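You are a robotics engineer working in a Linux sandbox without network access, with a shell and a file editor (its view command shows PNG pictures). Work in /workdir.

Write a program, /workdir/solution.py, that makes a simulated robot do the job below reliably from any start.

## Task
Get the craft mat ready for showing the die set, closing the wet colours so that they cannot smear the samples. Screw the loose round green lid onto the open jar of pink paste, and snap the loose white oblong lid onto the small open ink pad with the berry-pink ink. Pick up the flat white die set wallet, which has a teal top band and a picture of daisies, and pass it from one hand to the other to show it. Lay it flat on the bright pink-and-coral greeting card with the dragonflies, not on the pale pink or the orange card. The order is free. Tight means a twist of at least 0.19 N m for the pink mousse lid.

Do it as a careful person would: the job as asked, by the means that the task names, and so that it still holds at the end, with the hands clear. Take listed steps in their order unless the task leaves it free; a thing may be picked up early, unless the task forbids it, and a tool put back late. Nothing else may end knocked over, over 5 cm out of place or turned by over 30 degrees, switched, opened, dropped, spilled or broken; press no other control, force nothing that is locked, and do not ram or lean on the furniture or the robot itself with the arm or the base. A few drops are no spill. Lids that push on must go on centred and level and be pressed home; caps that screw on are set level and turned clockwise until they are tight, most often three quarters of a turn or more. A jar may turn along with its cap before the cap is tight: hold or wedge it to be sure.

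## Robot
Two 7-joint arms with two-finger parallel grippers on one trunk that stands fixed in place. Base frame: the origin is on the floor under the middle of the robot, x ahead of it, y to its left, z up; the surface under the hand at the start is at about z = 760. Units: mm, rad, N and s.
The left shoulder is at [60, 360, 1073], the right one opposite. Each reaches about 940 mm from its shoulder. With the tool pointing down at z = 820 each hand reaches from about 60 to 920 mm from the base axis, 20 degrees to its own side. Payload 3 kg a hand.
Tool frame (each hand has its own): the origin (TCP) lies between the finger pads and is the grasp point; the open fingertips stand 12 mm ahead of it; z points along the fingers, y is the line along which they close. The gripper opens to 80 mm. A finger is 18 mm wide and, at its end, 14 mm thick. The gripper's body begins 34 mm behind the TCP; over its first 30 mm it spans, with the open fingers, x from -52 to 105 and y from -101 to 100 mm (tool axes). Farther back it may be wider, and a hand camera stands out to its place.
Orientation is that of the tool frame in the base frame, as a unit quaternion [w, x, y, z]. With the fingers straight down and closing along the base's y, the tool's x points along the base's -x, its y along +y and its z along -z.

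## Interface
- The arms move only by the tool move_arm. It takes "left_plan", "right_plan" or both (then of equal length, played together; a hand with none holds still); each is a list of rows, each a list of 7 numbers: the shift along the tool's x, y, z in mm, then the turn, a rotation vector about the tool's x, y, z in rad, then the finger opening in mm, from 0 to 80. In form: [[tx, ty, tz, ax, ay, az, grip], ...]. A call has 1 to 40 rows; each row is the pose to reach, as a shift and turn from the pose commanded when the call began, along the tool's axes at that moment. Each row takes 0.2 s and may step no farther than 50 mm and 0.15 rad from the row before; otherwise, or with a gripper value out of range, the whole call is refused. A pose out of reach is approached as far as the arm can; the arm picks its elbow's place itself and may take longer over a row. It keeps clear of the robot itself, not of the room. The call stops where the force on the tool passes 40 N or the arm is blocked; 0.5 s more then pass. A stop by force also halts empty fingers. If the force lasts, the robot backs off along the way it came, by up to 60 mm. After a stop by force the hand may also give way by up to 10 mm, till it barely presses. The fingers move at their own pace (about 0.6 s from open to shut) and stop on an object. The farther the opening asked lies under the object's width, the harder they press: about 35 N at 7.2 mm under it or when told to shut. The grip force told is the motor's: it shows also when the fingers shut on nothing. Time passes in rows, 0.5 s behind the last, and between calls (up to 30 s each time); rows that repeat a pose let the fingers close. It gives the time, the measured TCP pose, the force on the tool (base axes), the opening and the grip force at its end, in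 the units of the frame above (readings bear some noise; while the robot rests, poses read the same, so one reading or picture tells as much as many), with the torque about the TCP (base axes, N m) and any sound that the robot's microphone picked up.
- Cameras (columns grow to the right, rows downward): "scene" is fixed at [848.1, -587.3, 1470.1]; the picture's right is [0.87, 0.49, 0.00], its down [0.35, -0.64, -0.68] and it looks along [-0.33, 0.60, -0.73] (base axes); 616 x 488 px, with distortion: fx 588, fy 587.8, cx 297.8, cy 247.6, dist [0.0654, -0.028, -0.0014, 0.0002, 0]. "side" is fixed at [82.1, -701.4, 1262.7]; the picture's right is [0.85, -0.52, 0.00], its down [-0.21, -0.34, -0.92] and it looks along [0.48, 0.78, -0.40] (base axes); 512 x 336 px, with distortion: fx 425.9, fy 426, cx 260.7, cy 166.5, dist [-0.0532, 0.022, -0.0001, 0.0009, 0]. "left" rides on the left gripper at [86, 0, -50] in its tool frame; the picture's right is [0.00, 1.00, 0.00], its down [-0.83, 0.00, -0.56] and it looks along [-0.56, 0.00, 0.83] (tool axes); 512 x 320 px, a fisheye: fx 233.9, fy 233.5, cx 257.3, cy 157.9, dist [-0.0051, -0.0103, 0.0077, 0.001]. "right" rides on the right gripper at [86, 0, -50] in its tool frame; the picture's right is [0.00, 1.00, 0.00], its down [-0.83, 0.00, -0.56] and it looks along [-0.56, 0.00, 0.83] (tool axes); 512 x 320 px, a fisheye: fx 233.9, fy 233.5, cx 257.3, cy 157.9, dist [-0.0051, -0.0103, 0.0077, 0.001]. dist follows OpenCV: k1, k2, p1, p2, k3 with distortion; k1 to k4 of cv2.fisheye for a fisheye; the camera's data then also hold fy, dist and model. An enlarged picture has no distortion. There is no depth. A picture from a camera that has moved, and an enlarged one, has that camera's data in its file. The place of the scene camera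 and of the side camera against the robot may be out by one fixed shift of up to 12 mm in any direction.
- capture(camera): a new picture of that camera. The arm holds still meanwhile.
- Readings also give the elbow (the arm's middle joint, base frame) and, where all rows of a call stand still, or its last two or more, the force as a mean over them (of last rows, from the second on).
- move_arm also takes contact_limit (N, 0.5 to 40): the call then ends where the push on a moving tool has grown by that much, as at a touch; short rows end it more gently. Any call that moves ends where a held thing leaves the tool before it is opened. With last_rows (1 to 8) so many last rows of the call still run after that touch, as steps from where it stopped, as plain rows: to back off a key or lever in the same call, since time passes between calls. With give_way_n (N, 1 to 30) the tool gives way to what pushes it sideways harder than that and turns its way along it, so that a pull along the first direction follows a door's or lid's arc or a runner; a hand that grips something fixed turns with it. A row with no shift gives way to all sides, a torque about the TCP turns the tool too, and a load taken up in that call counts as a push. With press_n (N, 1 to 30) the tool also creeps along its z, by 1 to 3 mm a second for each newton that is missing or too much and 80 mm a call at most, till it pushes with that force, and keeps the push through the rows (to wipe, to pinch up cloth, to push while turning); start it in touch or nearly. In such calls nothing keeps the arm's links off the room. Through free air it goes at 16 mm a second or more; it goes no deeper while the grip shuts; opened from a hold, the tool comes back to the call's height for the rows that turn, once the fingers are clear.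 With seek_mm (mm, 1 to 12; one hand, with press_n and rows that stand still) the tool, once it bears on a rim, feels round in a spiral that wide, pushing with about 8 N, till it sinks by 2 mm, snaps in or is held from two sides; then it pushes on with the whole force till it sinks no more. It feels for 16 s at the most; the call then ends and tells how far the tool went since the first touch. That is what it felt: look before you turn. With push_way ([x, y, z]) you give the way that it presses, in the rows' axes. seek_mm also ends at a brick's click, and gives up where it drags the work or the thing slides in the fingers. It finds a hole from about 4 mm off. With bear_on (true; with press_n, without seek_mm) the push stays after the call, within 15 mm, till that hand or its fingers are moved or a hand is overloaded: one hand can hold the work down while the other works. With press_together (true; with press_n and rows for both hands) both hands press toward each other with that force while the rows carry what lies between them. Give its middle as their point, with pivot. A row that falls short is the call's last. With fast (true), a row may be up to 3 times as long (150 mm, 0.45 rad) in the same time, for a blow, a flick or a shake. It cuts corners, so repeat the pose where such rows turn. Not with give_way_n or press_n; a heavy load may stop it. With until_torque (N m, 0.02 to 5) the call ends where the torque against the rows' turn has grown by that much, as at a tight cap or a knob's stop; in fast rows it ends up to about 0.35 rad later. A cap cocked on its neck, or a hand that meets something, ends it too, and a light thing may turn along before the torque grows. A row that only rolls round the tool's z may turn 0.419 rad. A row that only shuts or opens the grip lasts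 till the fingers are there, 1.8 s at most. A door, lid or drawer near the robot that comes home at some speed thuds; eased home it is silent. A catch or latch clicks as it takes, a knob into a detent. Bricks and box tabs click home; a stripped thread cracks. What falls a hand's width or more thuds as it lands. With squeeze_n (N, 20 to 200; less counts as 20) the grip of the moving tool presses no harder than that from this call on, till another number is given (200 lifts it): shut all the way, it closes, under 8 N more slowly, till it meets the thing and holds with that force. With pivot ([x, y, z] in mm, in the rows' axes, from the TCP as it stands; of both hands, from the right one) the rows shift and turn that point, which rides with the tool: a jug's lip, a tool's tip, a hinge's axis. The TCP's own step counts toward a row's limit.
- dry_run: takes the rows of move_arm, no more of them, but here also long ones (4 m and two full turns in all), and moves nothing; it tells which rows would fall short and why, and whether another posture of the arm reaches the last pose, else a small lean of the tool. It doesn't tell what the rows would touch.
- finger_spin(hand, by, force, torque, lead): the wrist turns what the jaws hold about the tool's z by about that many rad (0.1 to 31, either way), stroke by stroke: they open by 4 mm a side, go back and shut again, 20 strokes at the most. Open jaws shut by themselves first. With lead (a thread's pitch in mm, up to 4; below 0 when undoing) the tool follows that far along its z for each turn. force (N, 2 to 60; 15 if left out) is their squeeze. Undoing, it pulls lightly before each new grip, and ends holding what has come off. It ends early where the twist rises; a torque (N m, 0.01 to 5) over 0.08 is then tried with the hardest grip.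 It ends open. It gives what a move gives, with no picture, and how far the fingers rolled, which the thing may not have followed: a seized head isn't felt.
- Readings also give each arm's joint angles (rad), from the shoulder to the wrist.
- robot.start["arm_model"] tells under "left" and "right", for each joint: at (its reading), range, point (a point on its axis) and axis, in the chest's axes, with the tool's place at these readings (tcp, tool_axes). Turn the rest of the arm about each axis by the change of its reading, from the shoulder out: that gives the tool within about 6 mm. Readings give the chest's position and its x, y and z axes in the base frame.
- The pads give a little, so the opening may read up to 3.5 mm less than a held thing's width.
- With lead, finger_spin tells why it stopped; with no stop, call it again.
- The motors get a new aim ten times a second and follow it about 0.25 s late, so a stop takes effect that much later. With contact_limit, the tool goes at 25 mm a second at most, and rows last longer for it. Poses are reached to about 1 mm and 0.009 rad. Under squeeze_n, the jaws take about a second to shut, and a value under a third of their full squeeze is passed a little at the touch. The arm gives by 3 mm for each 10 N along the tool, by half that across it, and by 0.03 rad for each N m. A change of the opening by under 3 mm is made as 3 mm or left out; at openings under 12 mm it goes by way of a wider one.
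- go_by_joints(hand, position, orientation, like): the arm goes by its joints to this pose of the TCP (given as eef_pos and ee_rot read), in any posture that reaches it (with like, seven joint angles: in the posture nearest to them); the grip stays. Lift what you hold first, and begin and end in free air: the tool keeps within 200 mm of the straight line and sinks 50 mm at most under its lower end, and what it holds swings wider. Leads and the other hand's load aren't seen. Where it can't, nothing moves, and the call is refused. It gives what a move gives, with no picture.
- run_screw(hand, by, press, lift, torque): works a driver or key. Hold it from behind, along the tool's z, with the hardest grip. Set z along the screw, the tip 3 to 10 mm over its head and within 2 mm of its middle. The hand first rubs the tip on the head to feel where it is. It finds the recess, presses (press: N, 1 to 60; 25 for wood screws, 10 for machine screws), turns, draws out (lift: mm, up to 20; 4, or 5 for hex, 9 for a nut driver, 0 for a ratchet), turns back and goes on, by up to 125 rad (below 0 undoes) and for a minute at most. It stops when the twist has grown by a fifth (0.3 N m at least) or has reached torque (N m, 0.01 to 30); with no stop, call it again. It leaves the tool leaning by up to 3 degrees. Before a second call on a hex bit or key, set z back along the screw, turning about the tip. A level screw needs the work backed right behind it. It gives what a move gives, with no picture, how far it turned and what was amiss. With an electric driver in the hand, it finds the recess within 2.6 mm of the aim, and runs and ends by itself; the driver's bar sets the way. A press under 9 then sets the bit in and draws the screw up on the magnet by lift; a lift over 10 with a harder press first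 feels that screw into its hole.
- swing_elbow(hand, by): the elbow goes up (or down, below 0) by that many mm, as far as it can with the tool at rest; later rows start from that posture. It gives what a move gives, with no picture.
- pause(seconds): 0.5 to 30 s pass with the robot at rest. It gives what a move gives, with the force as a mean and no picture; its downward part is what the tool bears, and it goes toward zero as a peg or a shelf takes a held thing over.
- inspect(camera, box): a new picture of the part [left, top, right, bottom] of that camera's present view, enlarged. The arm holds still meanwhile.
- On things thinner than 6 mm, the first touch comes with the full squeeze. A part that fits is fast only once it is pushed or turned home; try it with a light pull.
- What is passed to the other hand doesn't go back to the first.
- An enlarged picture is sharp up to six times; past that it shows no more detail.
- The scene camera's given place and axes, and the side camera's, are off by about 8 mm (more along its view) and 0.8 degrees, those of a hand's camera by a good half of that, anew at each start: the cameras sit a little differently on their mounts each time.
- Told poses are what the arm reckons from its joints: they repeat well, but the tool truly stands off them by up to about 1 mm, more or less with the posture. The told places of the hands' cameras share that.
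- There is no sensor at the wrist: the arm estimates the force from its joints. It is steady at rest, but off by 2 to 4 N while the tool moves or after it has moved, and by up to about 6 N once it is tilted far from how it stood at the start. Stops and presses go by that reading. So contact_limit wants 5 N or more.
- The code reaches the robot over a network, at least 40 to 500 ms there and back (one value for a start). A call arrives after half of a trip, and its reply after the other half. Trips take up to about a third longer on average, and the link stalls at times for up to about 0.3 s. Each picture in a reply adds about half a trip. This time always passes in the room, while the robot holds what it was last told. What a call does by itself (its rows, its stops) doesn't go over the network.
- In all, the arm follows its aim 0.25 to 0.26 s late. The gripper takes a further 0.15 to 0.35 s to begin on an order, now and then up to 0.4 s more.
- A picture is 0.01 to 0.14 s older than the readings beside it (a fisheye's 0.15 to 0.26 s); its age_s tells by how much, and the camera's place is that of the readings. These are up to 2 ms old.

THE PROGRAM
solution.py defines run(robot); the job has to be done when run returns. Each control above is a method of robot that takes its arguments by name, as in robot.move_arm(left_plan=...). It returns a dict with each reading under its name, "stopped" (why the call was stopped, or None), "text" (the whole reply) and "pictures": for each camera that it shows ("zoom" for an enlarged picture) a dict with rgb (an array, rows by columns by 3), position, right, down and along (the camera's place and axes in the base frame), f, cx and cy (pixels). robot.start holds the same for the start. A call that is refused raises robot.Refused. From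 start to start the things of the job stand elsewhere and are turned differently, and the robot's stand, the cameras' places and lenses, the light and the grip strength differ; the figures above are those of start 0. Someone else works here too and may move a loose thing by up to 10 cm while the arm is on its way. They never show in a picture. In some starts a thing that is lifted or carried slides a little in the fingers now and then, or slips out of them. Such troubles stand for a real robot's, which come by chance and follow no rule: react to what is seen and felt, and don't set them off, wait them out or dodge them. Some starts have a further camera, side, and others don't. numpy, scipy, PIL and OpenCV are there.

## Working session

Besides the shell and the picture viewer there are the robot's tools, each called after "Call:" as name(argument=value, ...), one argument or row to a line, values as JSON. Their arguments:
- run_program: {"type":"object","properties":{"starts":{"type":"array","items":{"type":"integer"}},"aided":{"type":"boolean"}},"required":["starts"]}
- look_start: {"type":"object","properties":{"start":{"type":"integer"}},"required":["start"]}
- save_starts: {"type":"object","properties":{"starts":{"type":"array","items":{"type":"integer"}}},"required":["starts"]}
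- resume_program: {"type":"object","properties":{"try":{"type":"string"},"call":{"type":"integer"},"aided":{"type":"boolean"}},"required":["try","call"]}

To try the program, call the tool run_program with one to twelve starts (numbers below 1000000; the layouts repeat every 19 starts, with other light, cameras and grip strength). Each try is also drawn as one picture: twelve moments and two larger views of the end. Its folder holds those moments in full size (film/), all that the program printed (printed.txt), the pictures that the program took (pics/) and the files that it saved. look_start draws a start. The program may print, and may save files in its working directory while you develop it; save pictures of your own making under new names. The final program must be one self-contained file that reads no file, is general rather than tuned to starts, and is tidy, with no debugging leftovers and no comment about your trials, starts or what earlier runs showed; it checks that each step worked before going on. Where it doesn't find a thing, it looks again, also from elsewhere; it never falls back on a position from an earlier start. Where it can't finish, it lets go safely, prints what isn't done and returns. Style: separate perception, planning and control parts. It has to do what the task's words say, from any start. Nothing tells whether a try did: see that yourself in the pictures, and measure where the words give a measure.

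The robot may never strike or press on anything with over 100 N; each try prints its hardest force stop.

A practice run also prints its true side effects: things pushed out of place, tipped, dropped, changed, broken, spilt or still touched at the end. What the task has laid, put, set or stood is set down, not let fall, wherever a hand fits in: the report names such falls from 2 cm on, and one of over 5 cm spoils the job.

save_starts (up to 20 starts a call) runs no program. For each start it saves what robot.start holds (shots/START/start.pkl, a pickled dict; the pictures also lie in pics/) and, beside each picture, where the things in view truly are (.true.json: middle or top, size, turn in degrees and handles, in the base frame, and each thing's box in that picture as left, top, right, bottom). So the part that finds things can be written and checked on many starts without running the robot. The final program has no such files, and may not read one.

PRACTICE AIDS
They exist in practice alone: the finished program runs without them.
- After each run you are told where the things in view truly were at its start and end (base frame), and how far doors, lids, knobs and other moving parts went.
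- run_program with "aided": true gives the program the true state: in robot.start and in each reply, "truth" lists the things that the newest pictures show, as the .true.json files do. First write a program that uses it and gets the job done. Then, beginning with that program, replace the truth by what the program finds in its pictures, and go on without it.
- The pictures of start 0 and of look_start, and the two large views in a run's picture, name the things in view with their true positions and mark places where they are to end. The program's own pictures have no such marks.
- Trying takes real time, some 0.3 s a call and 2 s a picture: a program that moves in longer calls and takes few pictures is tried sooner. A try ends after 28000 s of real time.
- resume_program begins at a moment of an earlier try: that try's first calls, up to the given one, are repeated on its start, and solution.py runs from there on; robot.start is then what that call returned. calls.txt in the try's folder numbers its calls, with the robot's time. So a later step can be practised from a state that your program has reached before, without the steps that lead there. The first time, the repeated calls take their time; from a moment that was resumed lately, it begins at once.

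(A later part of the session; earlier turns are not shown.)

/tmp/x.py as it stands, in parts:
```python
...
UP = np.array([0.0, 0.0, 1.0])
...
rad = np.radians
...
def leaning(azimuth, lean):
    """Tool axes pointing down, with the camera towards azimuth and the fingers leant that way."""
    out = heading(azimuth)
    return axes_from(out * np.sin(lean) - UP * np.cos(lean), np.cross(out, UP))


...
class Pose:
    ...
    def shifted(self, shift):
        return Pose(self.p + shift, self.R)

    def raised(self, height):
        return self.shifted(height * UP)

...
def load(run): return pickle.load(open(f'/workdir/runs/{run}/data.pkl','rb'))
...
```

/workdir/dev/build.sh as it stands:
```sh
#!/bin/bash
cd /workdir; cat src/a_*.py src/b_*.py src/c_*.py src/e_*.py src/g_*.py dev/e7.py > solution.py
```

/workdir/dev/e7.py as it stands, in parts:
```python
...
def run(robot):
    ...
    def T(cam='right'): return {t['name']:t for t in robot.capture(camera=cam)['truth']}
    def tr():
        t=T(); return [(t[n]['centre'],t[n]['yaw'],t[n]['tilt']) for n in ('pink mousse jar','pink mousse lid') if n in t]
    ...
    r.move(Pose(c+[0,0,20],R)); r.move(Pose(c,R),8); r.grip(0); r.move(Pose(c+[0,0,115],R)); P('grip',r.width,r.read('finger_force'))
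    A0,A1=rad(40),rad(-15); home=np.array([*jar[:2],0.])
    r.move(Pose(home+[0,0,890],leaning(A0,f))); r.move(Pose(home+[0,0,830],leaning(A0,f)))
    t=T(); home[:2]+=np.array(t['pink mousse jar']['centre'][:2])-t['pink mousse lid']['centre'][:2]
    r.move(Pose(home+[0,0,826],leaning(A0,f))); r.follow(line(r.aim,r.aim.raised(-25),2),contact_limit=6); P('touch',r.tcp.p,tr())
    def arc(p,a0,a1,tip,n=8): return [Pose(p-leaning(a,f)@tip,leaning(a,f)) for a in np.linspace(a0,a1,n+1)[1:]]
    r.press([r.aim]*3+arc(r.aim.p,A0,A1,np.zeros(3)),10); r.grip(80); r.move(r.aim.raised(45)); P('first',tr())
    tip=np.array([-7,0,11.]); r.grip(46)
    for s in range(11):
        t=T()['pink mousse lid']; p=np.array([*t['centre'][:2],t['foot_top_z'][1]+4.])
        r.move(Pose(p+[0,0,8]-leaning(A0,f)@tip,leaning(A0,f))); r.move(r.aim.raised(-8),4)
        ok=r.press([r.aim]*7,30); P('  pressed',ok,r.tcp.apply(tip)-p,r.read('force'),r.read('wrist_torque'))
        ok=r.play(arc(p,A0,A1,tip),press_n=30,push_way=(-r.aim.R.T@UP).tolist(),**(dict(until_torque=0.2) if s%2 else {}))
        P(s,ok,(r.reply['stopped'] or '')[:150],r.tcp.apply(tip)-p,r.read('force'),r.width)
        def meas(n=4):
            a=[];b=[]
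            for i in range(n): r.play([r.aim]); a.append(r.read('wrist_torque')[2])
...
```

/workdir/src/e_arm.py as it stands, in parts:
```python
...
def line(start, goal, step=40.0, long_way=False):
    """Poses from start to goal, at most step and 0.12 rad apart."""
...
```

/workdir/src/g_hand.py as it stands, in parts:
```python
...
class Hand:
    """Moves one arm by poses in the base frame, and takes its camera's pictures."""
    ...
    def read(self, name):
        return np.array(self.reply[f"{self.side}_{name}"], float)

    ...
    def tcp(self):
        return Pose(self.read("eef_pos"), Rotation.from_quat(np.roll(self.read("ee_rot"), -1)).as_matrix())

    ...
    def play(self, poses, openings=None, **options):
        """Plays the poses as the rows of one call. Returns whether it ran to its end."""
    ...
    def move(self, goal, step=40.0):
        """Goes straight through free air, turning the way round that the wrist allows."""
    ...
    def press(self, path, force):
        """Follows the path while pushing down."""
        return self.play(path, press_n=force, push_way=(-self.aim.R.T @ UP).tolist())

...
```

```bash
cd /workdir && cut -c1-220 runs/009_start4/log.txt; tail -28 runs/009_start11/log.txt | cut -c1-220
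```

```text
grip 68.2 21.6
touch [ 833.1 -102.2  811.8] [([833.0, -103.0, 784.0], 1.0, 0), ([833.0, -103.0, 802.0], -95.0, 0)]
first [([834.0, -103.0, 784.0], -1.0, 0), ([834.0, -103.0, 802.0], -150.0, 0)]
  pressed True [ 1.92  0.69 -3.14] [-7.2 -0.4 29.8] [-0.18  0.3   0.1 ]
0 True  [ 2.51  1.04 -3.85] [-7.3 -4.9 29.9] 45.8
   on [0.25 0.25 0.24 0.25] [0.24 0.24 0.25 0.25] [-3.3 -2.2 28.7]
   off [0.13 0.12 0.12 0.13] [0.12 0.12 0.12 0.12] [-0.4  0.2  0.3]
    [([834.0, -102.0, 784.0], -2.0, 0), ([834.0, -102.0, 802.0], 156.0, 0)]
  pressed True [ 2.13  1.04 -2.65] [-7.4 -1.6 30.3] [-0.22  0.3   0.24]
1 False stopped in row 8 (right hand): the torque grew by the amount asked; the commanded pose is now the measured one [ 3.4   1.01 -2.65] [-0.6  0.4  4.2] 46.2
   on [0.19 0.2  0.19 0.18] [0.19 0.18 0.18 0.18] [0.4 0.8 3.7]
   off [-0.07 -0.07 -0.07 -0.06] [-0.06 -0.06 -0.06 -0.07] [-1.9  1.   1.7]
    [([836.0, -101.0, 784.0], -2.0, 0), ([836.0, -101.0, 801.0], 102.0, 0)]
  pressed True [ 2.09  0.66 -3.24] [-7.6 -1.6 30.1] [-0.11  0.21  0.14]
2 True  [ 2.48  1.03 -3.74] [-3.7 -2.1 29.2] 46.0
   on [0.11 0.11 0.11 0.11] [0.11 0.12 0.1  0.11] [-1.1 -0.2 28.4]
   off [0.09 0.09 0.09 0.1 ] [0.09 0.09 0.09 0.09] [ 0.1 -0.8  0.4]
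    [([837.0, -101.0, 784.0], -2.0, 0), ([837.0, -101.0, 801.0], 47.0, 0)]
  pressed True [ 1.86  0.78 -2.55] [-8.6 -1.8 29.4] [0.05 0.29 0.12]
3 True  [ 2.78  0.77 -3.06] [-6.2 -5.8 32.7] 45.8
   on [0.2  0.19 0.19 0.19] [0.18 0.19 0.18 0.19] [-1.2 -2.2 31.6]
   off [0.08 0.07 0.08 0.08] [0.07 0.07 0.08 0.07] [0.6 0.5 1.1]
    [([837.0, -100.0, 784.0], -2.0, 0), ([837.0, -100.0, 800.0], -8.0, 0)]
  pressed True [ 1.81  0.33 -3.06] [-9.3 -1.  29.6] [-0.11  0.26  0.01]
4 True  [ 2.52  0.29 -3.35] [-2.9 -5.3 28.7] 45.8
   on [-0.01  0.01  0.02  0.02] [0.02 0.02 0.02 0.  ] [ 0.3 -2.3 27.6]
   off [-0.16 -0.17 -0.18 -0.2 ] [-0.19 -0.18 -0.18 -0.19] [-0.9  1.2 -0.5]
    [([837.0, -99.0, 784.0], -3.0, 0), ([837.0, -99.0, 800.0], -63.0, 0)]
  pressed True [ 1.79  0.76 -2.56] [-7.8 -0.8 29. ] [-0.06  0.15  0.11]
5 False stopped in row 7 (right hand): the torque grew by the amount asked; the commanded pose is now the measured one [ 5.24  1.99 -1.97] [-0.5  0.1  2. ] 46.2
   on [0.03 0.02 0.03 0.03] [0.02 0.02 0.02 0.02] [-1.  -0.7  4.2]
   off [0.03 0.01 0.02 0.02] [0.01 0.02 0.03 0.03] [-1.2  0.6 -0.9]
    [([841.0, -94.0, 784.0], -17.0, 0), ([841.0, -94.0, 800.0], -104.0, 0)]
  pressed True [ 2.69  0.99 -2.75] [-4.7 -0.4 29.7] [0.05 0.32 0.2 ]
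6 True  [ 5.21  1.56 -2.76] [ 0.  -3.3 29.9] 46.0
   on [0.27 0.24 0.22 0.2 ] [0.18 0.19 0.19 0.18] [-0.7 -3.1 30.4]
   off [-0.02 -0.04 -0.05 -0.05] [-0.04 -0.04 -0.05 -0.04] [-0.5  0.2  0.6]
    [([841.0, -94.0, 784.0], -70.0, 0), ([841.0, -94.0, 800.0], -159.0, 0)]
  pressed True [ 1.82  0.2  -2.65] [-7.1 -0.1 29.6] [-0.19  0.42  0.18]
7 False stopped in row 6 (right hand): the torque grew by the amount asked; the commanded pose is now the measured one [ 5.09  1.26 -2.06] [-0.7 -0.7  3.3] 46.2
   on [0.07 0.08 0.08 0.07] [0.07 0.07 0.07 0.07] [-0.3  0.5  3.7]
   off [0.03 0.05 0.05 0.04] [0.05 0.04 0.04 0.05] [-0.7  0.8 -0.3]
    [([846.0, -91.0, 784.0], -106.0, 0), ([846.0, -91.0, 800.0], 165.0, 0)]
  pressed True [ 2.49  0.89 -2.65] [-8.6 -2.1 29.4] [0.03 0.14 0.14]
8 True  [ 4.93  2.3  -2.96] [-0.4 -4.4 29.3] 46.0
   on [0.35 0.28 0.25 0.24] [0.22 0.2  0.22 0.22] [-0.4 -2.8 29.9]
   off [0.03 0.03 0.03 0.02] [0.02 0.03 0.04 0.01] [-0.4  0.4  1.1]
    [([847.0, -89.0, 784.0], -161.0, 0), ([847.0, -89.0, 800.0], 111.0, 0)]
  pressed True [ 1.75  0.9  -2.55] [-9.8 -3.  29.5] [0.09 0.25 0.03]
9 False stopped in row 3 (right hand): the torque grew by the amount asked; the commanded pose is now the measured one [ 4.85  2.18 -2.16] [ 0.4 -0.5  4.2] 46.0
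   on [0.1  0.1  0.08 0.1 ] [0.09 0.07 0.07 0.08] [0.5 0.1 3.5]
   off [-0.16 -0.15 -0.16 -0.16] [-0.16 -0.17 -0.16 -0.18] [-1.6  2.  -0.3]
    [([850.0, -86.0, 784.0], -175.0, 0), ([850.0, -86.0, 800.0], 96.0, 0)]
  pressed True [ 2.45 -0.21 -2.65] [-8.2  0.1 29.1] [-0.12  0.43  0.09]
10 True  [ 4.6   1.54 -2.84] [ 2.3 -3.2 30.6] 46.0
   on [0.23 0.19 0.16 0.18] [0.15 0.14 0.15 0.15] [ 1.4 -2.1 30.6]
   off [0.11 0.11 0.12 0.1 ] [0.12 0.1  0.1  0.1 ] [ 0.3 -0.2 -0.4]
    [([850.0, -84.0, 784.0], 131.0, 0), ([850.0, -84.0, 800.0], 42.0, 0)]
   on [-0.05 -0.11 -0.14 -0.15] [-0.15 -0.16 -0.15 -0.16] [ 0.3  0.8 29.5]
   off [-0.18 -0.18 -0.19 -0.19] [-0.18 -0.18 -0.18 -0.19] [-0.6  1.8  1.1]
    [([822.0, -114.0, 784.0], 141.0, 0), ([822.0, -114.0, 800.0], -117.0, 0)]
  pressed True [ 1.44  0.34 -2.44] [-6.9 -0.2 30.7] [-0.19  0.5  -0.16]
6 True  [ 3.98  2.1  -2.45] [ 0.3  0.1 29.7] 46.0
   on [-0.1  -0.12 -0.14 -0.15] [-0.15 -0.16 -0.17 -0.17] [ 1.3  0.8 29.8]
   off [-0.18 -0.18 -0.18 -0.18] [-0.19 -0.18 -0.18 -0.18] [0.6 1.3 0.7]
    [([823.0, -114.0, 784.0], 87.0, 0), ([823.0, -114.0, 800.0], -171.0, 0)]
  pressed True [ 1.88  0.66 -2.35] [-6.8 -0.9 29.4] [-0.13  0.58 -0.09]
7 False stopped in row 2 (right hand): the torque grew by the amount asked; the commanded pose is now the measured one [ 4.05  1.9  -1.65] [-0.2  0.9  3. ] 46.0
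   on [-0.25 -0.25 -0.25 -0.25] [-0.25 -0.26 -0.25 -0.25] [-0.1  1.9  2.9]
   off [-0.26 -0.26 -0.25 -0.25] [-0.25 -0.26 -0.25 -0.26] [0.4 2.2 0.6]
    [([826.0, -111.0, 784.0], 77.0, 0), ([826.0, -111.0, 800.0], 178.0, 0)]
  pressed True [ 1.73  0.23 -2.46] [-7.2  0.2 29.9] [-0.26  0.44 -0.19]
8 True  [ 4.54  1.46 -2.56] [ 1.7  1.4 30. ] 46.0
   on [-0.18 -0.22 -0.24 -0.24] [-0.26 -0.26 -0.26 -0.27] [ 0.6  2.3 30. ]
   off [-0.24 -0.24 -0.24 -0.24] [-0.23 -0.23 -0.23 -0.23] [0.1 2.  1.2]
    [([826.0, -109.0, 784.0], 23.0, 0), ([826.0, -109.0, 800.0], 123.0, 0)]
  pressed True [ 0.95  0.72 -2.55] [-6.5 -0.2 29.8] [-0.15  0.43 -0.19]
9 True  [ 3.62  1.16 -2.66] [ 2.1  1.2 29.5] 46.0
   on [-0.21 -0.24 -0.25 -0.26] [-0.26 -0.26 -0.25 -0.27] [ 0.4  2.  29.8]
   off [-0.16 -0.16 -0.16 -0.16] [-0.16 -0.15 -0.16 -0.16] [0.4 1.2 0.4]
    [([825.0, -108.0, 784.0], -32.0, 0), ([825.0, -108.0, 800.0], 69.0, 0)]
  pressed True [ 1.59 -0.07 -2.64] [-6.6 -0.4 29.8] [-0.17  0.59 -0.19]
10 True  [ 3.91  1.81 -2.46] [ 0.2  0.4 29.6] 46.0
   on [-0.1  -0.17 -0.19 -0.2 ] [-0.21 -0.22 -0.22 -0.22] [-0.6  0.6 29.9]
   off [-0.27 -0.26 -0.26 -0.25] [-0.26 -0.27 -0.26 -0.27] [-0.4  2.7  1.5]
    [([825.0, -107.0, 784.0], -86.0, 0), ([825.0, -107.0, 800.0], 15.0, 0)]
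```

```bash
cd /workdir && python3 - <<'E'
s=open('dev/e7.py').read()
a=s.index("    for s in range(11):")
s=s[:a]+'''    for s in range(14):
        t=T()['pink mousse lid']; p=np.array([*t['centre'][:2],t['foot_top_z'][1]+3.])
        back=np.clip(np.r_[jar[:2]-p[:2],0],-3,3)
        r.move(Pose(p+[0,0,3]-leaning(A0,f)@tip,leaning(A0,f)))
        ok=r.press([r.aim]*8,30); z0=r.tcp.p[2]; F0=r.read('force')
        path=[q.shifted(back*(k+1)/8+3*UP) for k,q in enumerate(arc(p,A0,A1,tip))]
        if s in (8,9,12): r.play([r.aim.raised(-2)]); ok=r.play([q.raised(-2) for q in path])
        elif s in (10,13): ok=r.press(path[1::2][:0]+path,20)
        else: ok=r.press(path,30)
        a=[r.read('wrist_torque')[2]]; ts=[r.reply['time']]; F=r.read('force')
        for d in (.5,.5,1,3,5): r.reply=robot.pause(seconds=d); a.append(r.read('wrist_torque')[2]); ts.append(r.reply['time'])
        P(s,ok,'F',F0[2],F,r.read('force')[2],'T',np.array(a)-a[-1],np.array(ts)-ts[0],'rest',a[-1])
        r.move(r.aim.raised(25),15); P('      off',r.read('wrist_torque')[2],r.read('force')[2],tr())
    r.move(r.aim.raised(60))
'''
open('dev/e7.py','w').write(s)
E
bash dev/build.sh; python3 -c "import solution"
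```

```text
(no output)
```

Call:
run_program(
  starts=[3,11],
  aided=true,
)

```text
start 3: the program ran to its end; ended at 337 s after 193 calls; force stops 0; side effects: none; picture: runs/010_start3/film.png
truly, at the start (base frame, mm): pink mousse jar middle [771.0, -224.0, 784.0], turned 90.0 degrees; pink dye ink pad middle [539.0, -157.0, 773.0], turned -66.0 degrees; die set wallet middle [362.0, 130.0, 848.0], turned -90.0 degrees; dragonfly greeting card middle [646.0, 99.0, 769.0], turned -85.0 degrees; yellow blending tool middle [510.0, -305.0, 796.0], turned -90.0 degrees; dragonfly greeting card front middle [646.0, 99.0, 771.0], turned to -0.0 degrees (shut 0.0, open 178.0); flower folder flap middle [639.0, 254.0, 774.0], turned to -0.0 degrees (shut 0.0, open 178.0); flower embossing folder middle [639.0, 254.0, 772.0], turned -68.0 degrees; pink blending tool middle [580.0, -305.0, 796.0], turned -90.0 degrees; flower folder sleeve middle [669.0, 266.0, 773.0], turned -68.0 degrees; wooden stamp middle [485.0, -405.0, 772.0], turned -82.0 degrees; wooden stamp middle [550.0, -390.0, 772.0], turned -96.0 degrees; glass craft mat middle [645.0, 47.0, 763.0], turned -90.0 degrees; leaf folder flap middle [607.0, 289.0, 769.0], turned to -0.0 degrees (shut 0.0, open 178.0); leaf embossing folder middle [607.0, 289.0, 767.0], turned -59.0 degrees; leaf folder sleeve middle [634.0, 305.0, 768.0], turned -59.0 degrees
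truly, at the end (base frame, mm): pink mousse jar middle [769.0, -222.0, 784.0], turned -5.0 degrees; pink dye ink pad middle [539.0, -157.0, 773.0], turned -66.0 degrees; die set wallet middle [362.0, 130.0, 848.0], turned -90.0 degrees; dragonfly greeting card middle [646.0, 99.0, 769.0], turned -85.0 degrees; pink mousse lid middle [769.0, -222.0, 799.0], turned 162.0 degrees; yellow pigment pad lid middle [669.0, -168.0, 815.0], turned -119.0 degrees; glue stick middle [865.0, -295.0, 808.0], turned -90.0 degrees; yellow pigment ink pad middle [669.0, -168.0, 809.0], turned -119.0 degrees; red pigment pad lid middle [670.0, -166.0, 797.0], turned -114.0 degrees; red pigment ink pad middle [670.0, -166.0, 791.0], turned -114.0 degrees; green pigment pad lid middle [668.0, -163.0, 779.0], turned -112.0 degrees; green pigment ink pad middle [668.0, -163.0, 773.0], turned -112.0 degrees; white blending tool middle [650.0, -302.0, 796.0], turned -90.0 degrees; blue card offcut middle [895.0, -185.0, 760.0], turned -16.0 degrees; lid middle [880.0, -390.0, 844.0], turned -90.0 degrees; punch lever middle [699.0, -390.0, 807.0], turned to -0.0 degrees (shut 0.0, open 15.0)
truly, parts that move: dragonfly greeting card front turns from 0 (shut) to 178 (open) degrees: -0 at the start, -0 to -0 on the way, -0 at the end; flower folder flap turns from 0 (shut) to 178 (open) degrees: -0 at the start, -0 to -0 on the way, -0 at the end; leaf folder flap turns from 0 (shut) to 178 (open) degrees: -0 at the start, -0 to -0 on the way, -0 at the end; punch lever turns from 0 (shut) to 15 (open) degrees: -0 at the start, -0 to -0 on the way, -0 at the end; die wallet cover turns from 0 (shut) to 178 (open) degrees: -0 at the start, -0 to -0 on the way, -0 at the end; orange card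 flap turns from 0 (shut) to 178 (open) degrees: -0 at the start, -0 to -0 on the way, -0 at the end

start 11: the program ran to its end; ended at 408 s after 195 calls; force stops 0; side effects: none; picture: runs/010_start11/film.png
truly, at the start (base frame, mm): pink mousse jar middle [822.0, -119.0, 784.0], turned 173.0 degrees; pink dye ink pad middle [589.0, -57.0, 773.0], turned -66.0 degrees; die set wallet middle [413.0, 230.0, 848.0], turned -90.0 degrees; dragonfly greeting card middle [697.0, 199.0, 769.0], turned -85.0 degrees; die wallet cover middle [413.0, 230.0, 850.0], turned to -0.0 degrees (shut 0.0, open 178.0); wooden card rack middle [440.0, 230.0, 803.0], turned -90.0 degrees; yellow blending tool middle [560.0, -205.0, 796.0], turned -90.0 degrees; pink blending tool middle [630.0, -205.0, 796.0], turned -90.0 degrees; pink mousse lid middle [450.0, 50.0, 767.0], turned -90.0 degrees; white blending tool middle [700.0, -202.0, 796.0], turned -90.0 degrees; coral dye pad lid middle [606.0, -94.0, 778.0], turned -66.0 degrees; yellow pigment pad lid middle [719.0, -68.0, 815.0], turned -119.0 degrees; coral dye ink pad middle [606.0, -94.0, 773.0], turned -66.0 degrees; yellow pigment ink pad middle [719.0, -68.0, 809.0], turned -119.0 degrees; wooden stamp middle [600.0, -290.0, 772.0], turned -96.0 degrees; orange card flap middle [635.0, 75.0, 768.0], turned to -0.0 degrees (shut 0.0, open 178.0)
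truly, at the end (base frame, mm): pink mousse jar middle [822.0, -118.0, 784.0], turned 68.0 degrees; pink dye ink pad middle [589.0, -57.0, 773.0], turned -66.0 degrees; die set wallet middle [413.0, 230.0, 848.0], turned -90.0 degrees; dragonfly greeting card middle [697.0, 199.0, 769.0], turned -85.0 degrees; pink mousse lid middle [822.0, -118.0, 800.0], turned 177.0 degrees; yellow pigment pad lid middle [719.0, -68.0, 815.0], turned -119.0 degrees; yellow pigment ink pad middle [719.0, -68.0, 809.0], turned -119.0 degrees; glue stick middle [915.0, -195.0, 808.0], turned -90.0 degrees; red pigment pad lid middle [720.0, -66.0, 797.0], turned -114.0 degrees; red pigment ink pad middle [720.0, -66.0, 791.0], turned -114.0 degrees; green pigment pad lid middle [718.0, -63.0, 779.0], turned -112.0 degrees; green pigment ink pad middle [718.0, -63.0, 773.0], turned -112.0 degrees; white blending tool middle [700.0, -202.0, 796.0], turned -90.0 degrees; blue card offcut middle [945.0, -85.0, 760.0], turned -16.0 degrees; lid middle [930.0, -290.0, 844.0], turned -90.0 degrees; punch lever middle [749.0, -290.0, 807.0], turned to -0.0 degrees (shut 0.0, open 15.0)
truly, parts that move: die wallet cover turns from 0 (shut) to 178 (open) degrees: -0 at the start, -0 to -0 on the way, -0 at the end; orange card flap turns from 0 (shut) to 178 (open) degrees: -0 at the start, -0 to -0 on the way, -0 at the end; punch lever turns from 0 (shut) to 15 (open) degrees: -0 at the start, -0 to -0 on the way, -0 at the end; dragonfly greeting card front turns from 0 (shut) to 178 (open) degrees: -0 at the start, -0 to -0 on the way, -0 at the end
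```

```bash
cd /workdir && cut -c1-220 runs/010_start3/log.txt runs/010_start11/log.txt
```

```text
grip 67.8 37.5
touch [ 770.4 -223.6  813.6] [([771.0, -223.0, 784.0], 90.0, 0), ([771.0, -223.0, 802.0], -103.0, 0)]
first [([772.0, -223.0, 784.0], 90.0, 0), ([772.0, -223.0, 802.0], -157.0, 0)]
0 True F 30.6 [ 1.2 -3.1 30.6] 30.4 T [-0.01 -0.03 -0.02 -0.01 -0.01  0.  ] [ 0.   1.   2.1  3.7  7.2 12.8] rest -0.01
      off -0.07 -1.8 [([770.0, -222.0, 784.0], 90.0, 0), ([770.0, -222.0, 802.0], 148.0, 0)]
1 True F 29.2 [-4.9 -0.2 29.8] 29.0 T [-0.01  0.    0.    0.01  0.01  0.  ] [ 0.   1.   2.1  3.7  7.2 12.9] rest -0.09
      off -0.05 -2.1 [([771.0, -223.0, 784.0], 89.0, 0), ([771.0, -223.0, 801.0], 94.0, 0)]
2 True F 31.2 [-3.1 -3.4 28.5] 28.0 T [ 0.04  0.01  0.01  0.   -0.01  0.  ] [ 0.   1.1  2.2  3.7  7.3 12.9] rest -0.08
      off -0.13 -2.4 [([771.0, -222.0, 784.0], 89.0, 0), ([771.0, -222.0, 801.0], 39.0, 0)]
3 True F 30.5 [-3.1 -2.  31.3] 31.1 T [-0.02 -0.01  0.   -0.01  0.    0.  ] [ 0.   1.1  2.2  3.7  7.3 12.9] rest 0.08
      off -0.07 -2.6 [([770.0, -222.0, 784.0], 89.0, 0), ([770.0, -222.0, 800.0], -16.0, 0)]
4 True F 30.4 [-4.2 -0.3 30.3] 29.2 T [ 0.02 -0.01  0.    0.01  0.01  0.  ] [ 0.   1.1  2.2  3.7  7.3 12.9] rest 0.06
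      off -0.21 -2.7 [([771.0, -222.0, 784.0], 89.0, 0), ([771.0, -222.0, 800.0], -70.0, 0)]
5 True F 29.5 [ 1.5  0.  30.1] 31.1 T [ 0.24  0.1   0.04  0.   -0.01  0.  ] [ 0.   1.1  2.2  3.7  7.3 12.9] rest -0.16
      off -0.11 -2.4 [([771.0, -222.0, 784.0], 69.0, 0), ([771.0, -222.0, 799.0], -124.0, 0)]
6 True F 30.7 [ 2.9 -0.5 30.5] 30.5 T [ 0.22  0.1   0.06  0.01 -0.01  0.  ] [ 0.   1.1  2.2  3.7  7.3 12.9] rest -0.11
      off -0.06 -2.7 [([771.0, -222.0, 784.0], 15.0, 0), ([771.0, -222.0, 799.0], -178.0, 0)]
7 True F 30.1 [ 3.5 -0.1 31. ] 30.9 T [0.22 0.11 0.05 0.02 0.   0.  ] [ 0.   1.1  2.2  3.7  7.3 12.8] rest -0.18
      off -0.08 -2.5 [([771.0, -222.0, 784.0], -39.0, 0), ([771.0, -222.0, 799.0], 128.0, 0)]
8 True F 30.9 [ 2.6 -1.  34.1] 33.5 T [0.23 0.13 0.08 0.04 0.02 0.  ] [ 0.   1.1  2.1  3.7  7.3 12.8] rest -0.33
      off -0.07 -2.8 [([772.0, -222.0, 784.0], -94.0, 0), ([772.0, -222.0, 799.0], 73.0, 0)]
9 True F 29.9 [ 1.9 -0.1 32.3] 32.0 T [0.24 0.12 0.06 0.04 0.01 0.  ] [ 0.   1.1  2.2  3.7  7.3 12.9] rest -0.16
      off -0.08 -3.1 [([771.0, -221.0, 784.0], -148.0, 0), ([771.0, -221.0, 799.0], 19.0, 0)]
10 True F 31.2 [ 0.8 -0.5 21.1] 20.7 T [0.23 0.08 0.05 0.02 0.01 0.  ] [ 0.   1.1  2.1  3.7  7.2 12.8] rest 0.0
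      off -0.02 -2.2 [([771.0, -222.0, 784.0], 158.0, 0), ([771.0, -222.0, 799.0], -35.0, 0)]
11 True F 29.1 [ 1.7 -0.4 31.4] 31.5 T [ 0.25  0.12  0.06  0.03 -0.01  0.  ] [ 0.   1.1  2.1  3.7  7.3 12.8] rest -0.15
      off -0.15 -2.3 [([772.0, -222.0, 784.0], 104.0, 0), ([772.0, -222.0, 799.0], -89.0, 0)]
12 True F 29.9 [ 1.7 -0.3 31.8] 31.7 T [ 0.2   0.11  0.06  0.02 -0.01  0.  ] [ 0.   1.1  2.1  3.7  7.3 12.8] rest -0.16
      off -0.23 -1.8 [([772.0, -222.0, 784.0], 50.0, 0), ([772.0, -222.0, 799.0], -143.0, 0)]
13 True F 29.9 [ 2.3  0.8 20.1] 19.8 T [0.08 0.06 0.03 0.02 0.01 0.  ] [ 0.   1.   2.1  3.7  7.2 12.8] rest 0.04
      off -0.07 -2.9 [([769.0, -222.0, 784.0], -5.0, 0), ([769.0, -222.0, 799.0], 162.0, 0)]
grip 68.0 29.0
touch [ 821.7 -119.1  813.9] [([822.0, -119.0, 784.0], 173.0, 0), ([822.0, -119.0, 803.0], -87.0, 0)]
first [([823.0, -119.0, 784.0], 171.0, 0), ([823.0, -119.0, 802.0], -142.0, 0)]
0 True F 29.9 [-1.8 -1.9 28.4] 27.3 T [ 0.01 -0.01 -0.01 -0.01 -0.01  0.  ] [ 0.   1.4  2.8  4.7  8.6 14.4] rest -0.19
      off -0.17 -0.3 [([823.0, -119.0, 784.0], 171.0, 0), ([823.0, -119.0, 802.0], 164.0, 0)]
1 True F 30.2 [-2.7 -1.9 27.2] 26.5 T [0.05 0.02 0.01 0.   0.01 0.  ] [ 0.   1.4  2.8  4.7  8.6 14.5] rest -0.22
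      off -0.33 0.0 [([824.0, -117.0, 784.0], 170.0, 0), ([824.0, -117.0, 801.0], 109.0, 0)]
2 True F 29.9 [ 3.3  2.3 31.5] 31.5 T [-0.04 -0.02 -0.02  0.   -0.01  0.  ] [ 0.   1.4  2.8  4.7  8.6 14.5] rest -0.27
      off -0.29 -0.2 [([821.0, -119.0, 784.0], 170.0, 0), ([821.0, -119.0, 801.0], 55.0, 0)]
3 True F 29.4 [-5.5 -1.9 29.5] 28.1 T [0.02 0.01 0.01 0.01 0.01 0.  ] [ 0.   1.4  2.8  4.7  8.6 14.4] rest -0.3
      off -0.24 0.2 [([821.0, -117.0, 784.0], 170.0, 0), ([821.0, -117.0, 800.0], -1.0, 0)]
4 True F 29.2 [-5.4  0.  29.4] 28.4 T [ 0.01 -0.01 -0.01  0.    0.    0.  ] [ 0.   1.4  2.8  4.7  8.6 14.5] rest -0.15
      off -0.31 -0.3 [([822.0, -118.0, 784.0], 170.0, 0), ([822.0, -118.0, 800.0], -55.0, 0)]
5 True F 30.2 [ 2.2  1.4 29.3] 30.0 T [0.15 0.06 0.02 0.01 0.   0.  ] [ 0.   1.3  2.7  4.6  8.5 14.4] rest -0.29
      off -0.13 -0.2 [([822.0, -117.0, 784.0], 140.0, 0), ([822.0, -117.0, 800.0], -109.0, 0)]
6 True F 30.2 [ 0.3  1.1 30.6] 30.5 T [0.16 0.06 0.02 0.01 0.   0.  ] [ 0.   1.4  2.8  4.7  8.6 14.5] rest -0.15
      off -0.25 -0.2 [([822.0, -118.0, 784.0], 87.0, 0), ([822.0, -118.0, 800.0], -163.0, 0)]
7 True F 29.8 [ 2.4 -1.1 30.1] 29.9 T [ 0.15  0.05  0.01  0.   -0.01  0.  ] [ 0.   1.3  2.7  4.6  8.5 14.4] rest -0.2
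      off -0.29 0.5 [([822.0, -118.0, 784.0], 33.0, 0), ([822.0, -118.0, 800.0], 142.0, 0)]
8 True F 30.7 [ 0.7  1.3 28.9] 29.1 T [0.16 0.06 0.03 0.01 0.01 0.  ] [ 0.   1.4  2.7  4.6  8.5 14.4] rest -0.21
      off -0.27 1.3 [([823.0, -118.0, 784.0], -22.0, 0), ([823.0, -118.0, 800.0], 88.0, 0)]
9 True F 29.3 [ 2.2  1.  30.3] 30.4 T [ 0.15  0.04  0.02 -0.01 -0.02  0.  ] [ 0.   1.4  2.8  4.7  8.5 14.5] rest -0.22
      off -0.3 0.4 [([822.0, -119.0, 784.0], -75.0, 0), ([822.0, -119.0, 800.0], 33.0, 0)]
10 True F 30.6 [ 1.5  1.  20. ] 18.2 T [0.1  0.02 0.01 0.01 0.01 0.  ] [ 0.   1.3  2.7  4.6  8.5 14.4] rest -0.19
      off -0.21 0.5 [([824.0, -118.0, 784.0], -129.0, 0), ([824.0, -118.0, 800.0], -21.0, 0)]
11 True F 30.9 [ 1.3  0.2 30.8] 30.8 T [0.2  0.06 0.04 0.02 0.01 0.  ] [ 0.   1.4  2.8  4.7  8.6 14.4] rest -0.21
      off -0.3 0.9 [([822.0, -118.0, 784.0], 177.0, 0), ([822.0, -118.0, 800.0], -75.0, 0)]
12 True F 30.6 [ 1.8  0.6 27.2] 28.5 T [0.23 0.06 0.03 0.01 0.   0.  ] [ 0.   1.4  2.8  4.7  8.6 14.5] rest -0.21
      off -0.22 0.7 [([821.0, -118.0, 784.0], 122.0, 0), ([821.0, -118.0, 800.0], -129.0, 0)]
13 True F 29.2 [ 2.1  2.  18.7] 19.4 T [0.1  0.03 0.02 0.   0.   0.  ] [ 0.   1.4  2.8  4.7  8.6 14.5] rest -0.28
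      off -0.24 1.0 [([822.0, -118.0, 784.0], 68.0, 0), ([822.0, -118.0, 800.0], 177.0, 0)]
```

```bash
cd /workdir && tail -3 runs/010_start11/calls.txt | cut -c1-150; tail -2 runs/010_start3/calls.txt | cut -c1-150; cat > dev/e8.py <<'E'
OPEN=80.0
np.set_printoptions(precision=2,suppress=True,linewidth=200)
def run(robot):
    import pickle
    log=open('log.txt','w'); P=lambda *a:print(*a,file=log,flush=True)
    if 'arm_model' not in robot.start: robot.start['arm_model']=pickle.load(open('/workdir/shots/0/start.pkl','rb'))['arm_model']
    r=Hand(robot,'right'); r.opening=46
    def T(cam='right'): return {t['name']:t for t in robot.capture(camera=cam)['truth']}
    f=rad(25); tip=np.array([-7,0,11.])
    def at(p,a): return Pose(p-leaning(a,f)@tip,leaning(a,f))
    def rest(d=4): r.reply=robot.pause(seconds=d); return r.read('wrist_torque')[2]
    for a0 in (rad(25),rad(0)):
      for X in (0.18,0.21,0.24,0.27,0.30,0.34,5):
        t=T()['pink mousse lid']; p=np.array([*t['centre'][:2],t['foot_top_z'][1]+6.])
        r.move(at(p,a0)); r.press([r.aim]*8,30); T0=rest()
        ok=r.play([at(p,a0-0.03*k) for k in range(1,7)],press_n=30,push_way=(-r.aim.R.T@UP).tolist(),until_torque=X)
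        T1=r.read('wrist_torque')[2]; F=r.read('force'); why=(r.reply['stopped'] or '')[:18]; T2=rest()
        P(X,why,'end-before',round(T1-T0,2),'end-after',round(T1-T2,2),F)
        r.move(r.aim.raised(25),15)
    t=T()['pink mousse lid']; p=np.array([*t['centre'][:2],t['foot_top_z'][1]+6.])
    r.move(at(p,0)); r.press([r.aim]*8,30)
    for d in ([0,10,0],[0,-10,0],[0,10,0],[0,-10,0],[-10,0,0],[6,0,0],[-10,0,0]):
        r.press(line(r.aim,at(p+d,0),5),30); F=r.read('force'); rest(6); P(d,F,r.read('force'))
    r.move(r.aim.raised(60))
E
sed -i 's/e7.py/e8.py/' dev/build.sh; bash dev/build.sh
```

```text
193 405.7 s move_arm
194 406.1 s capture
195 407.6 s move_arm
192 335.6 s capture
193 336.6 s move_arm
```

Call:
resume_program(
  try="010_start11",
  call=193,
  aided=true,
)

```text
start 11: the program ran to its end; ended at 734 s after 133 calls; force stops 0; side effects: none; picture: runs/011_start11/film.png
truly, at the start (base frame, mm): pink mousse jar middle [822.0, -119.0, 784.0], turned 173.0 degrees; pink dye ink pad middle [589.0, -57.0, 773.0], turned -66.0 degrees; die set wallet middle [413.0, 230.0, 848.0], turned -90.0 degrees; dragonfly greeting card middle [697.0, 199.0, 769.0], turned -85.0 degrees; die wallet cover middle [413.0, 230.0, 850.0], turned to -0.0 degrees (shut 0.0, open 178.0); wooden card rack middle [440.0, 230.0, 803.0], turned -90.0 degrees; yellow blending tool middle [560.0, -205.0, 796.0], turned -90.0 degrees; pink blending tool middle [630.0, -205.0, 796.0], turned -90.0 degrees; pink mousse lid middle [450.0, 50.0, 767.0], turned -90.0 degrees; white blending tool middle [700.0, -202.0, 796.0], turned -90.0 degrees; coral dye pad lid middle [606.0, -94.0, 778.0], turned -66.0 degrees; yellow pigment pad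 lid middle [719.0, -68.0, 815.0], turned -119.0 degrees; coral dye ink pad middle [606.0, -94.0, 773.0], turned -66.0 degrees; yellow pigment ink pad middle [719.0, -68.0, 809.0], turned -119.0 degrees; wooden stamp middle [600.0, -290.0, 772.0], turned -96.0 degrees; orange card flap middle [635.0, 75.0, 768.0], turned to -0.0 degrees (shut 0.0, open 178.0)
truly, at the end (base frame, mm): pink mousse jar middle [847.0, -92.0, 784.0], turned 3.0 degrees; pink dye ink pad middle [589.0, -57.0, 773.0], turned -66.0 degrees; die set wallet middle [413.0, 230.0, 848.0], turned -90.0 degrees; dragonfly greeting card middle [697.0, 199.0, 769.0], turned -85.0 degrees; pink mousse lid middle [847.0, -92.0, 800.0], turned 111.0 degrees; glue stick middle [915.0, -195.0, 808.0], turned -90.0 degrees; yellow pigment pad lid middle [719.0, -68.0, 815.0], turned -119.0 degrees; yellow pigment ink pad middle [719.0, -68.0, 809.0], turned -119.0 degrees; blue card offcut middle [945.0, -85.0, 760.0], turned -16.0 degrees; red pigment pad lid middle [720.0, -66.0, 797.0], turned -114.0 degrees; red pigment ink pad middle [720.0, -66.0, 791.0], turned -114.0 degrees; green pigment pad lid middle [718.0, -63.0, 779.0], turned -112.0 degrees; green pigment ink pad middle [718.0, -63.0, 773.0], turned -112.0 degrees; white blending tool middle [700.0, -202.0, 796.0], turned -90.0 degrees; lid middle [930.0, -290.0, 844.0], turned -90.0 degrees; mosaic die middle [935.0, 75.0, 760.0], turned -86.0 degrees
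truly, parts that move: die wallet cover turns from 0 (shut) to 178 (open) degrees: -0 at the start, -0 to -0 on the way, -0 at the end; orange card flap turns from 0 (shut) to 178 (open) degrees: -0 at the start, -0 to -0 on the way, -0 at the end; punch lever turns from 0 (shut) to 15 (open) degrees: -0 at the start, -0 to -0 on the way, -0 at the end; dragonfly greeting card front turns from 0 (shut) to 178 (open) degrees: -0 at the start, -0 to -0 on the way, -0 at the end
```

Call:
resume_program(
  try="010_start3",
  call=191,
  aided=true,
)

```text
start 3: the program ran to its end; ended at 615 s after 132 calls; force stops 0; side effects: none; picture: runs/012_start3/film.png
truly, at the start (base frame, mm): pink mousse jar middle [771.0, -224.0, 784.0], turned 90.0 degrees; pink dye ink pad middle [539.0, -157.0, 773.0], turned -66.0 degrees; die set wallet middle [362.0, 130.0, 848.0], turned -90.0 degrees; dragonfly greeting card middle [646.0, 99.0, 769.0], turned -85.0 degrees; yellow blending tool middle [510.0, -305.0, 796.0], turned -90.0 degrees; dragonfly greeting card front middle [646.0, 99.0, 771.0], turned to -0.0 degrees (shut 0.0, open 178.0); flower folder flap middle [639.0, 254.0, 774.0], turned to -0.0 degrees (shut 0.0, open 178.0); flower embossing folder middle [639.0, 254.0, 772.0], turned -68.0 degrees; pink blending tool middle [580.0, -305.0, 796.0], turned -90.0 degrees; flower folder sleeve middle [669.0, 266.0, 773.0], turned -68.0 degrees; wooden stamp middle [485.0, -405.0, 772.0], turned -82.0 degrees; wooden stamp middle [550.0, -390.0, 772.0], turned -96.0 degrees; glass craft mat middle [645.0, 47.0, 763.0], turned -90.0 degrees; leaf folder flap middle [607.0, 289.0, 769.0], turned to -0.0 degrees (shut 0.0, open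 178.0); leaf embossing folder middle [607.0, 289.0, 767.0], turned -59.0 degrees; leaf folder sleeve middle [634.0, 305.0, 768.0], turned -59.0 degrees
truly, at the end (base frame, mm): pink mousse jar middle [768.0, -198.0, 784.0], turned -66.0 degrees; pink dye ink pad middle [539.0, -157.0, 773.0], turned -66.0 degrees; die set wallet middle [362.0, 130.0, 848.0], turned -90.0 degrees; dragonfly greeting card middle [647.0, 99.0, 769.0], turned -85.0 degrees; pink mousse lid middle [768.0, -198.0, 799.0], turned 101.0 degrees; yellow pigment pad lid middle [669.0, -168.0, 815.0], turned -119.0 degrees; yellow pigment ink pad middle [669.0, -168.0, 809.0], turned -119.0 degrees; red pigment pad lid middle [670.0, -166.0, 797.0], turned -114.0 degrees; red pigment ink pad middle [670.0, -166.0, 791.0], turned -114.0 degrees; green pigment pad lid middle [668.0, -163.0, 779.0], turned -112.0 degrees; glue stick middle [865.0, -295.0, 808.0], turned -90.0 degrees; green pigment ink pad middle [668.0, -163.0, 773.0], turned -112.0 degrees; blue card offcut middle [895.0, -185.0, 760.0], turned -16.0 degrees; white blending tool middle [650.0, -302.0, 796.0], turned -90.0 degrees; punch lever middle [699.0, -390.0, 807.0], turned to -0.0 degrees (shut 0.0, open 15.0); lid middle [880.0, -390.0, 844.0], turned -90.0 degrees
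truly, parts that move: dragonfly greeting card front turns from 0 (shut) to 178 (open) degrees: -0 at the start, -0 to -0 on the way, -0 at the end; flower folder flap turns from 0 (shut) to 178 (open) degrees: -0 at the start, -0 to -0 on the way, -0 at the end; leaf folder flap turns from 0 (shut) to 178 (open) degrees: -0 at the start, -0 to -0 on the way, -0 at the end; punch lever turns from 0 (shut) to 15 (open) degrees: -0 at the start, -0 to -0 on the way, -0 at the end; die wallet cover turns from 0 (shut) to 178 (open) degrees: -0 at the start, -0 to -0 on the way, -0 at the end; orange card flap turns from 0 (shut) to 178 (open) degrees: -0 at the start, -0 to -0 on the way, -0 at the end; pale pink greeting card front turns from 0 (shut) to 178 (open) degrees: -0 at the start, -0 to -0 on the way, -0 at the end
```

```bash
cd /workdir && for d in runs/011_* runs/012_*; do echo $d; cut -c1-220 $d/log.txt; done
```

```text
runs/011_start11
0.18 stopped in row 3 ( end-before 0.05 end-after -0.02 [-0.6  2.5  4.7]
0.21 stopped in row 3 ( end-before 0.09 end-after -0.01 [-0.9  1.   4.5]
0.24 stopped in row 3 ( end-before 0.04 end-after 0.0 [-1.9  1.7  5. ]
0.27 stopped in row 3 ( end-before 0.03 end-after 0.0 [0.6 1.1 5.1]
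0.3 stopped in row 6 ( end-before -0.01 end-after 0.0 [-2.6  1.7  5.8]
0.34  end-before 0.13 end-after 0.25 [-0.1  1.8 28.3]
5  end-before 0.22 end-after 0.18 [-1.1  0.5 29.8]
0.18 stopped in row 3 ( end-before -0.03 end-after 0.0 [-0.1  2.   4.4]
0.21 stopped in row 3 ( end-before -0.01 end-after 0.0 [-0.8  1.6  4.5]
0.24 stopped in row 3 ( end-before 0.07 end-after 0.02 [0.1 1.1 3.4]
0.27 stopped in row 4 ( end-before -0.04 end-after -0.02 [-2.3  1.3  5.5]
0.3 stopped in row 3 ( end-before -0.05 end-after -0.01 [-1.7  1.2  4.6]
0.34 stopped in row 4 ( end-before 0.0 end-after 0.01 [-1.7  1.1  5.2]
5  end-before 0.12 end-after 0.23 [ 2.2  0.7 31.5]
[0, 10, 0] [-1.6 -5.8 29.4] [-0.1 -3.  28.6]
[0, -10, 0] [-0.8  9.8 30.4] [-0.9  6.9 30.9]
[0, 10, 0] [-0.3 -5.4 29.9] [ 0.5 -2.8 29.3]
[0, -10, 0] [-0.1  8.7 30.9] [-1.   6.7 31. ]
[-10, 0, 0] [ 4.1 -4.4 31.1] [ 1.6 -3.5 31.4]
[6, 0, 0] [-9.2  1.  29.2] [-4.4  2.1 28.2]
[-10, 0, 0] [ 7.   2.1 29.2] [ 3.8  1.1 30. ]
runs/012_start3
0.18 stopped in row 2 ( end-before 0.06 end-after 0.01 [ 1.  -0.9  3.2]
0.21 stopped in row 2 ( end-before -0.2 end-after -0.01 [ 0.6 -1.7  2.4]
0.24 stopped in row 3 ( end-before 0.05 end-after 0.09 [2.6 0.4 3.3]
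0.27 stopped in row 3 ( end-before -0.05 end-after -0.01 [ 0.9 -2.2  4.1]
0.3 stopped in row 6 ( end-before 0.14 end-after 0.02 [ 1.7 -1.8  1.8]
0.34 stopped in row 3 ( end-before 0.01 end-after -0.02 [-1.1 -1.8  4.3]
5  end-before 0.46 end-after 0.2 [-0.3 -2.1 30.8]
0.18 stopped in row 2 ( end-before -0.03 end-after 0.0 [ 1.1 -0.5  1.7]
0.21 stopped in row 2 ( end-before -0.14 end-after 0.01 [ 0.4 -1.1  1.3]
0.24 stopped in row 2 ( end-before 0.08 end-after 0.03 [ 0.9 -1.5  0.9]
0.27 stopped in row 2 ( end-before -0.05 end-after 0.02 [-0.5 -0.6  2.8]
0.3  end-before 0.07 end-after 0.24 [-1.3 -0.9 31.5]
0.34 stopped in row 6 ( end-before 0.05 end-after 0.01 [-0.6 -1.4  4.2]
5  end-before 0.26 end-after 0.21 [ 1.7 -1.7 28.1]
[0, 10, 0] [ 1.1 -8.8 28.7] [ 2.1 -5.7 28.5]
[0, -10, 0] [ 1.   8.9 29.8] [ 0.6  6.  30.1]
[0, 10, 0] [ -0.6 -10.1  31. ] [ 1.1 -6.2 30.6]
[0, -10, 0] [-0.3  9.7 30.2] [-0.3  6.5 30.6]
[-10, 0, 0] [ 9.4 -5.5 29.8] [ 5.8 -4.3 30.4]
[6, 0, 0] [-7.7 -2.7 29.7] [-3.6 -1.  28.9]
[-10, 0, 0] [12.5  0.5 30.8] [ 7.5 -0.9 31.6]
```

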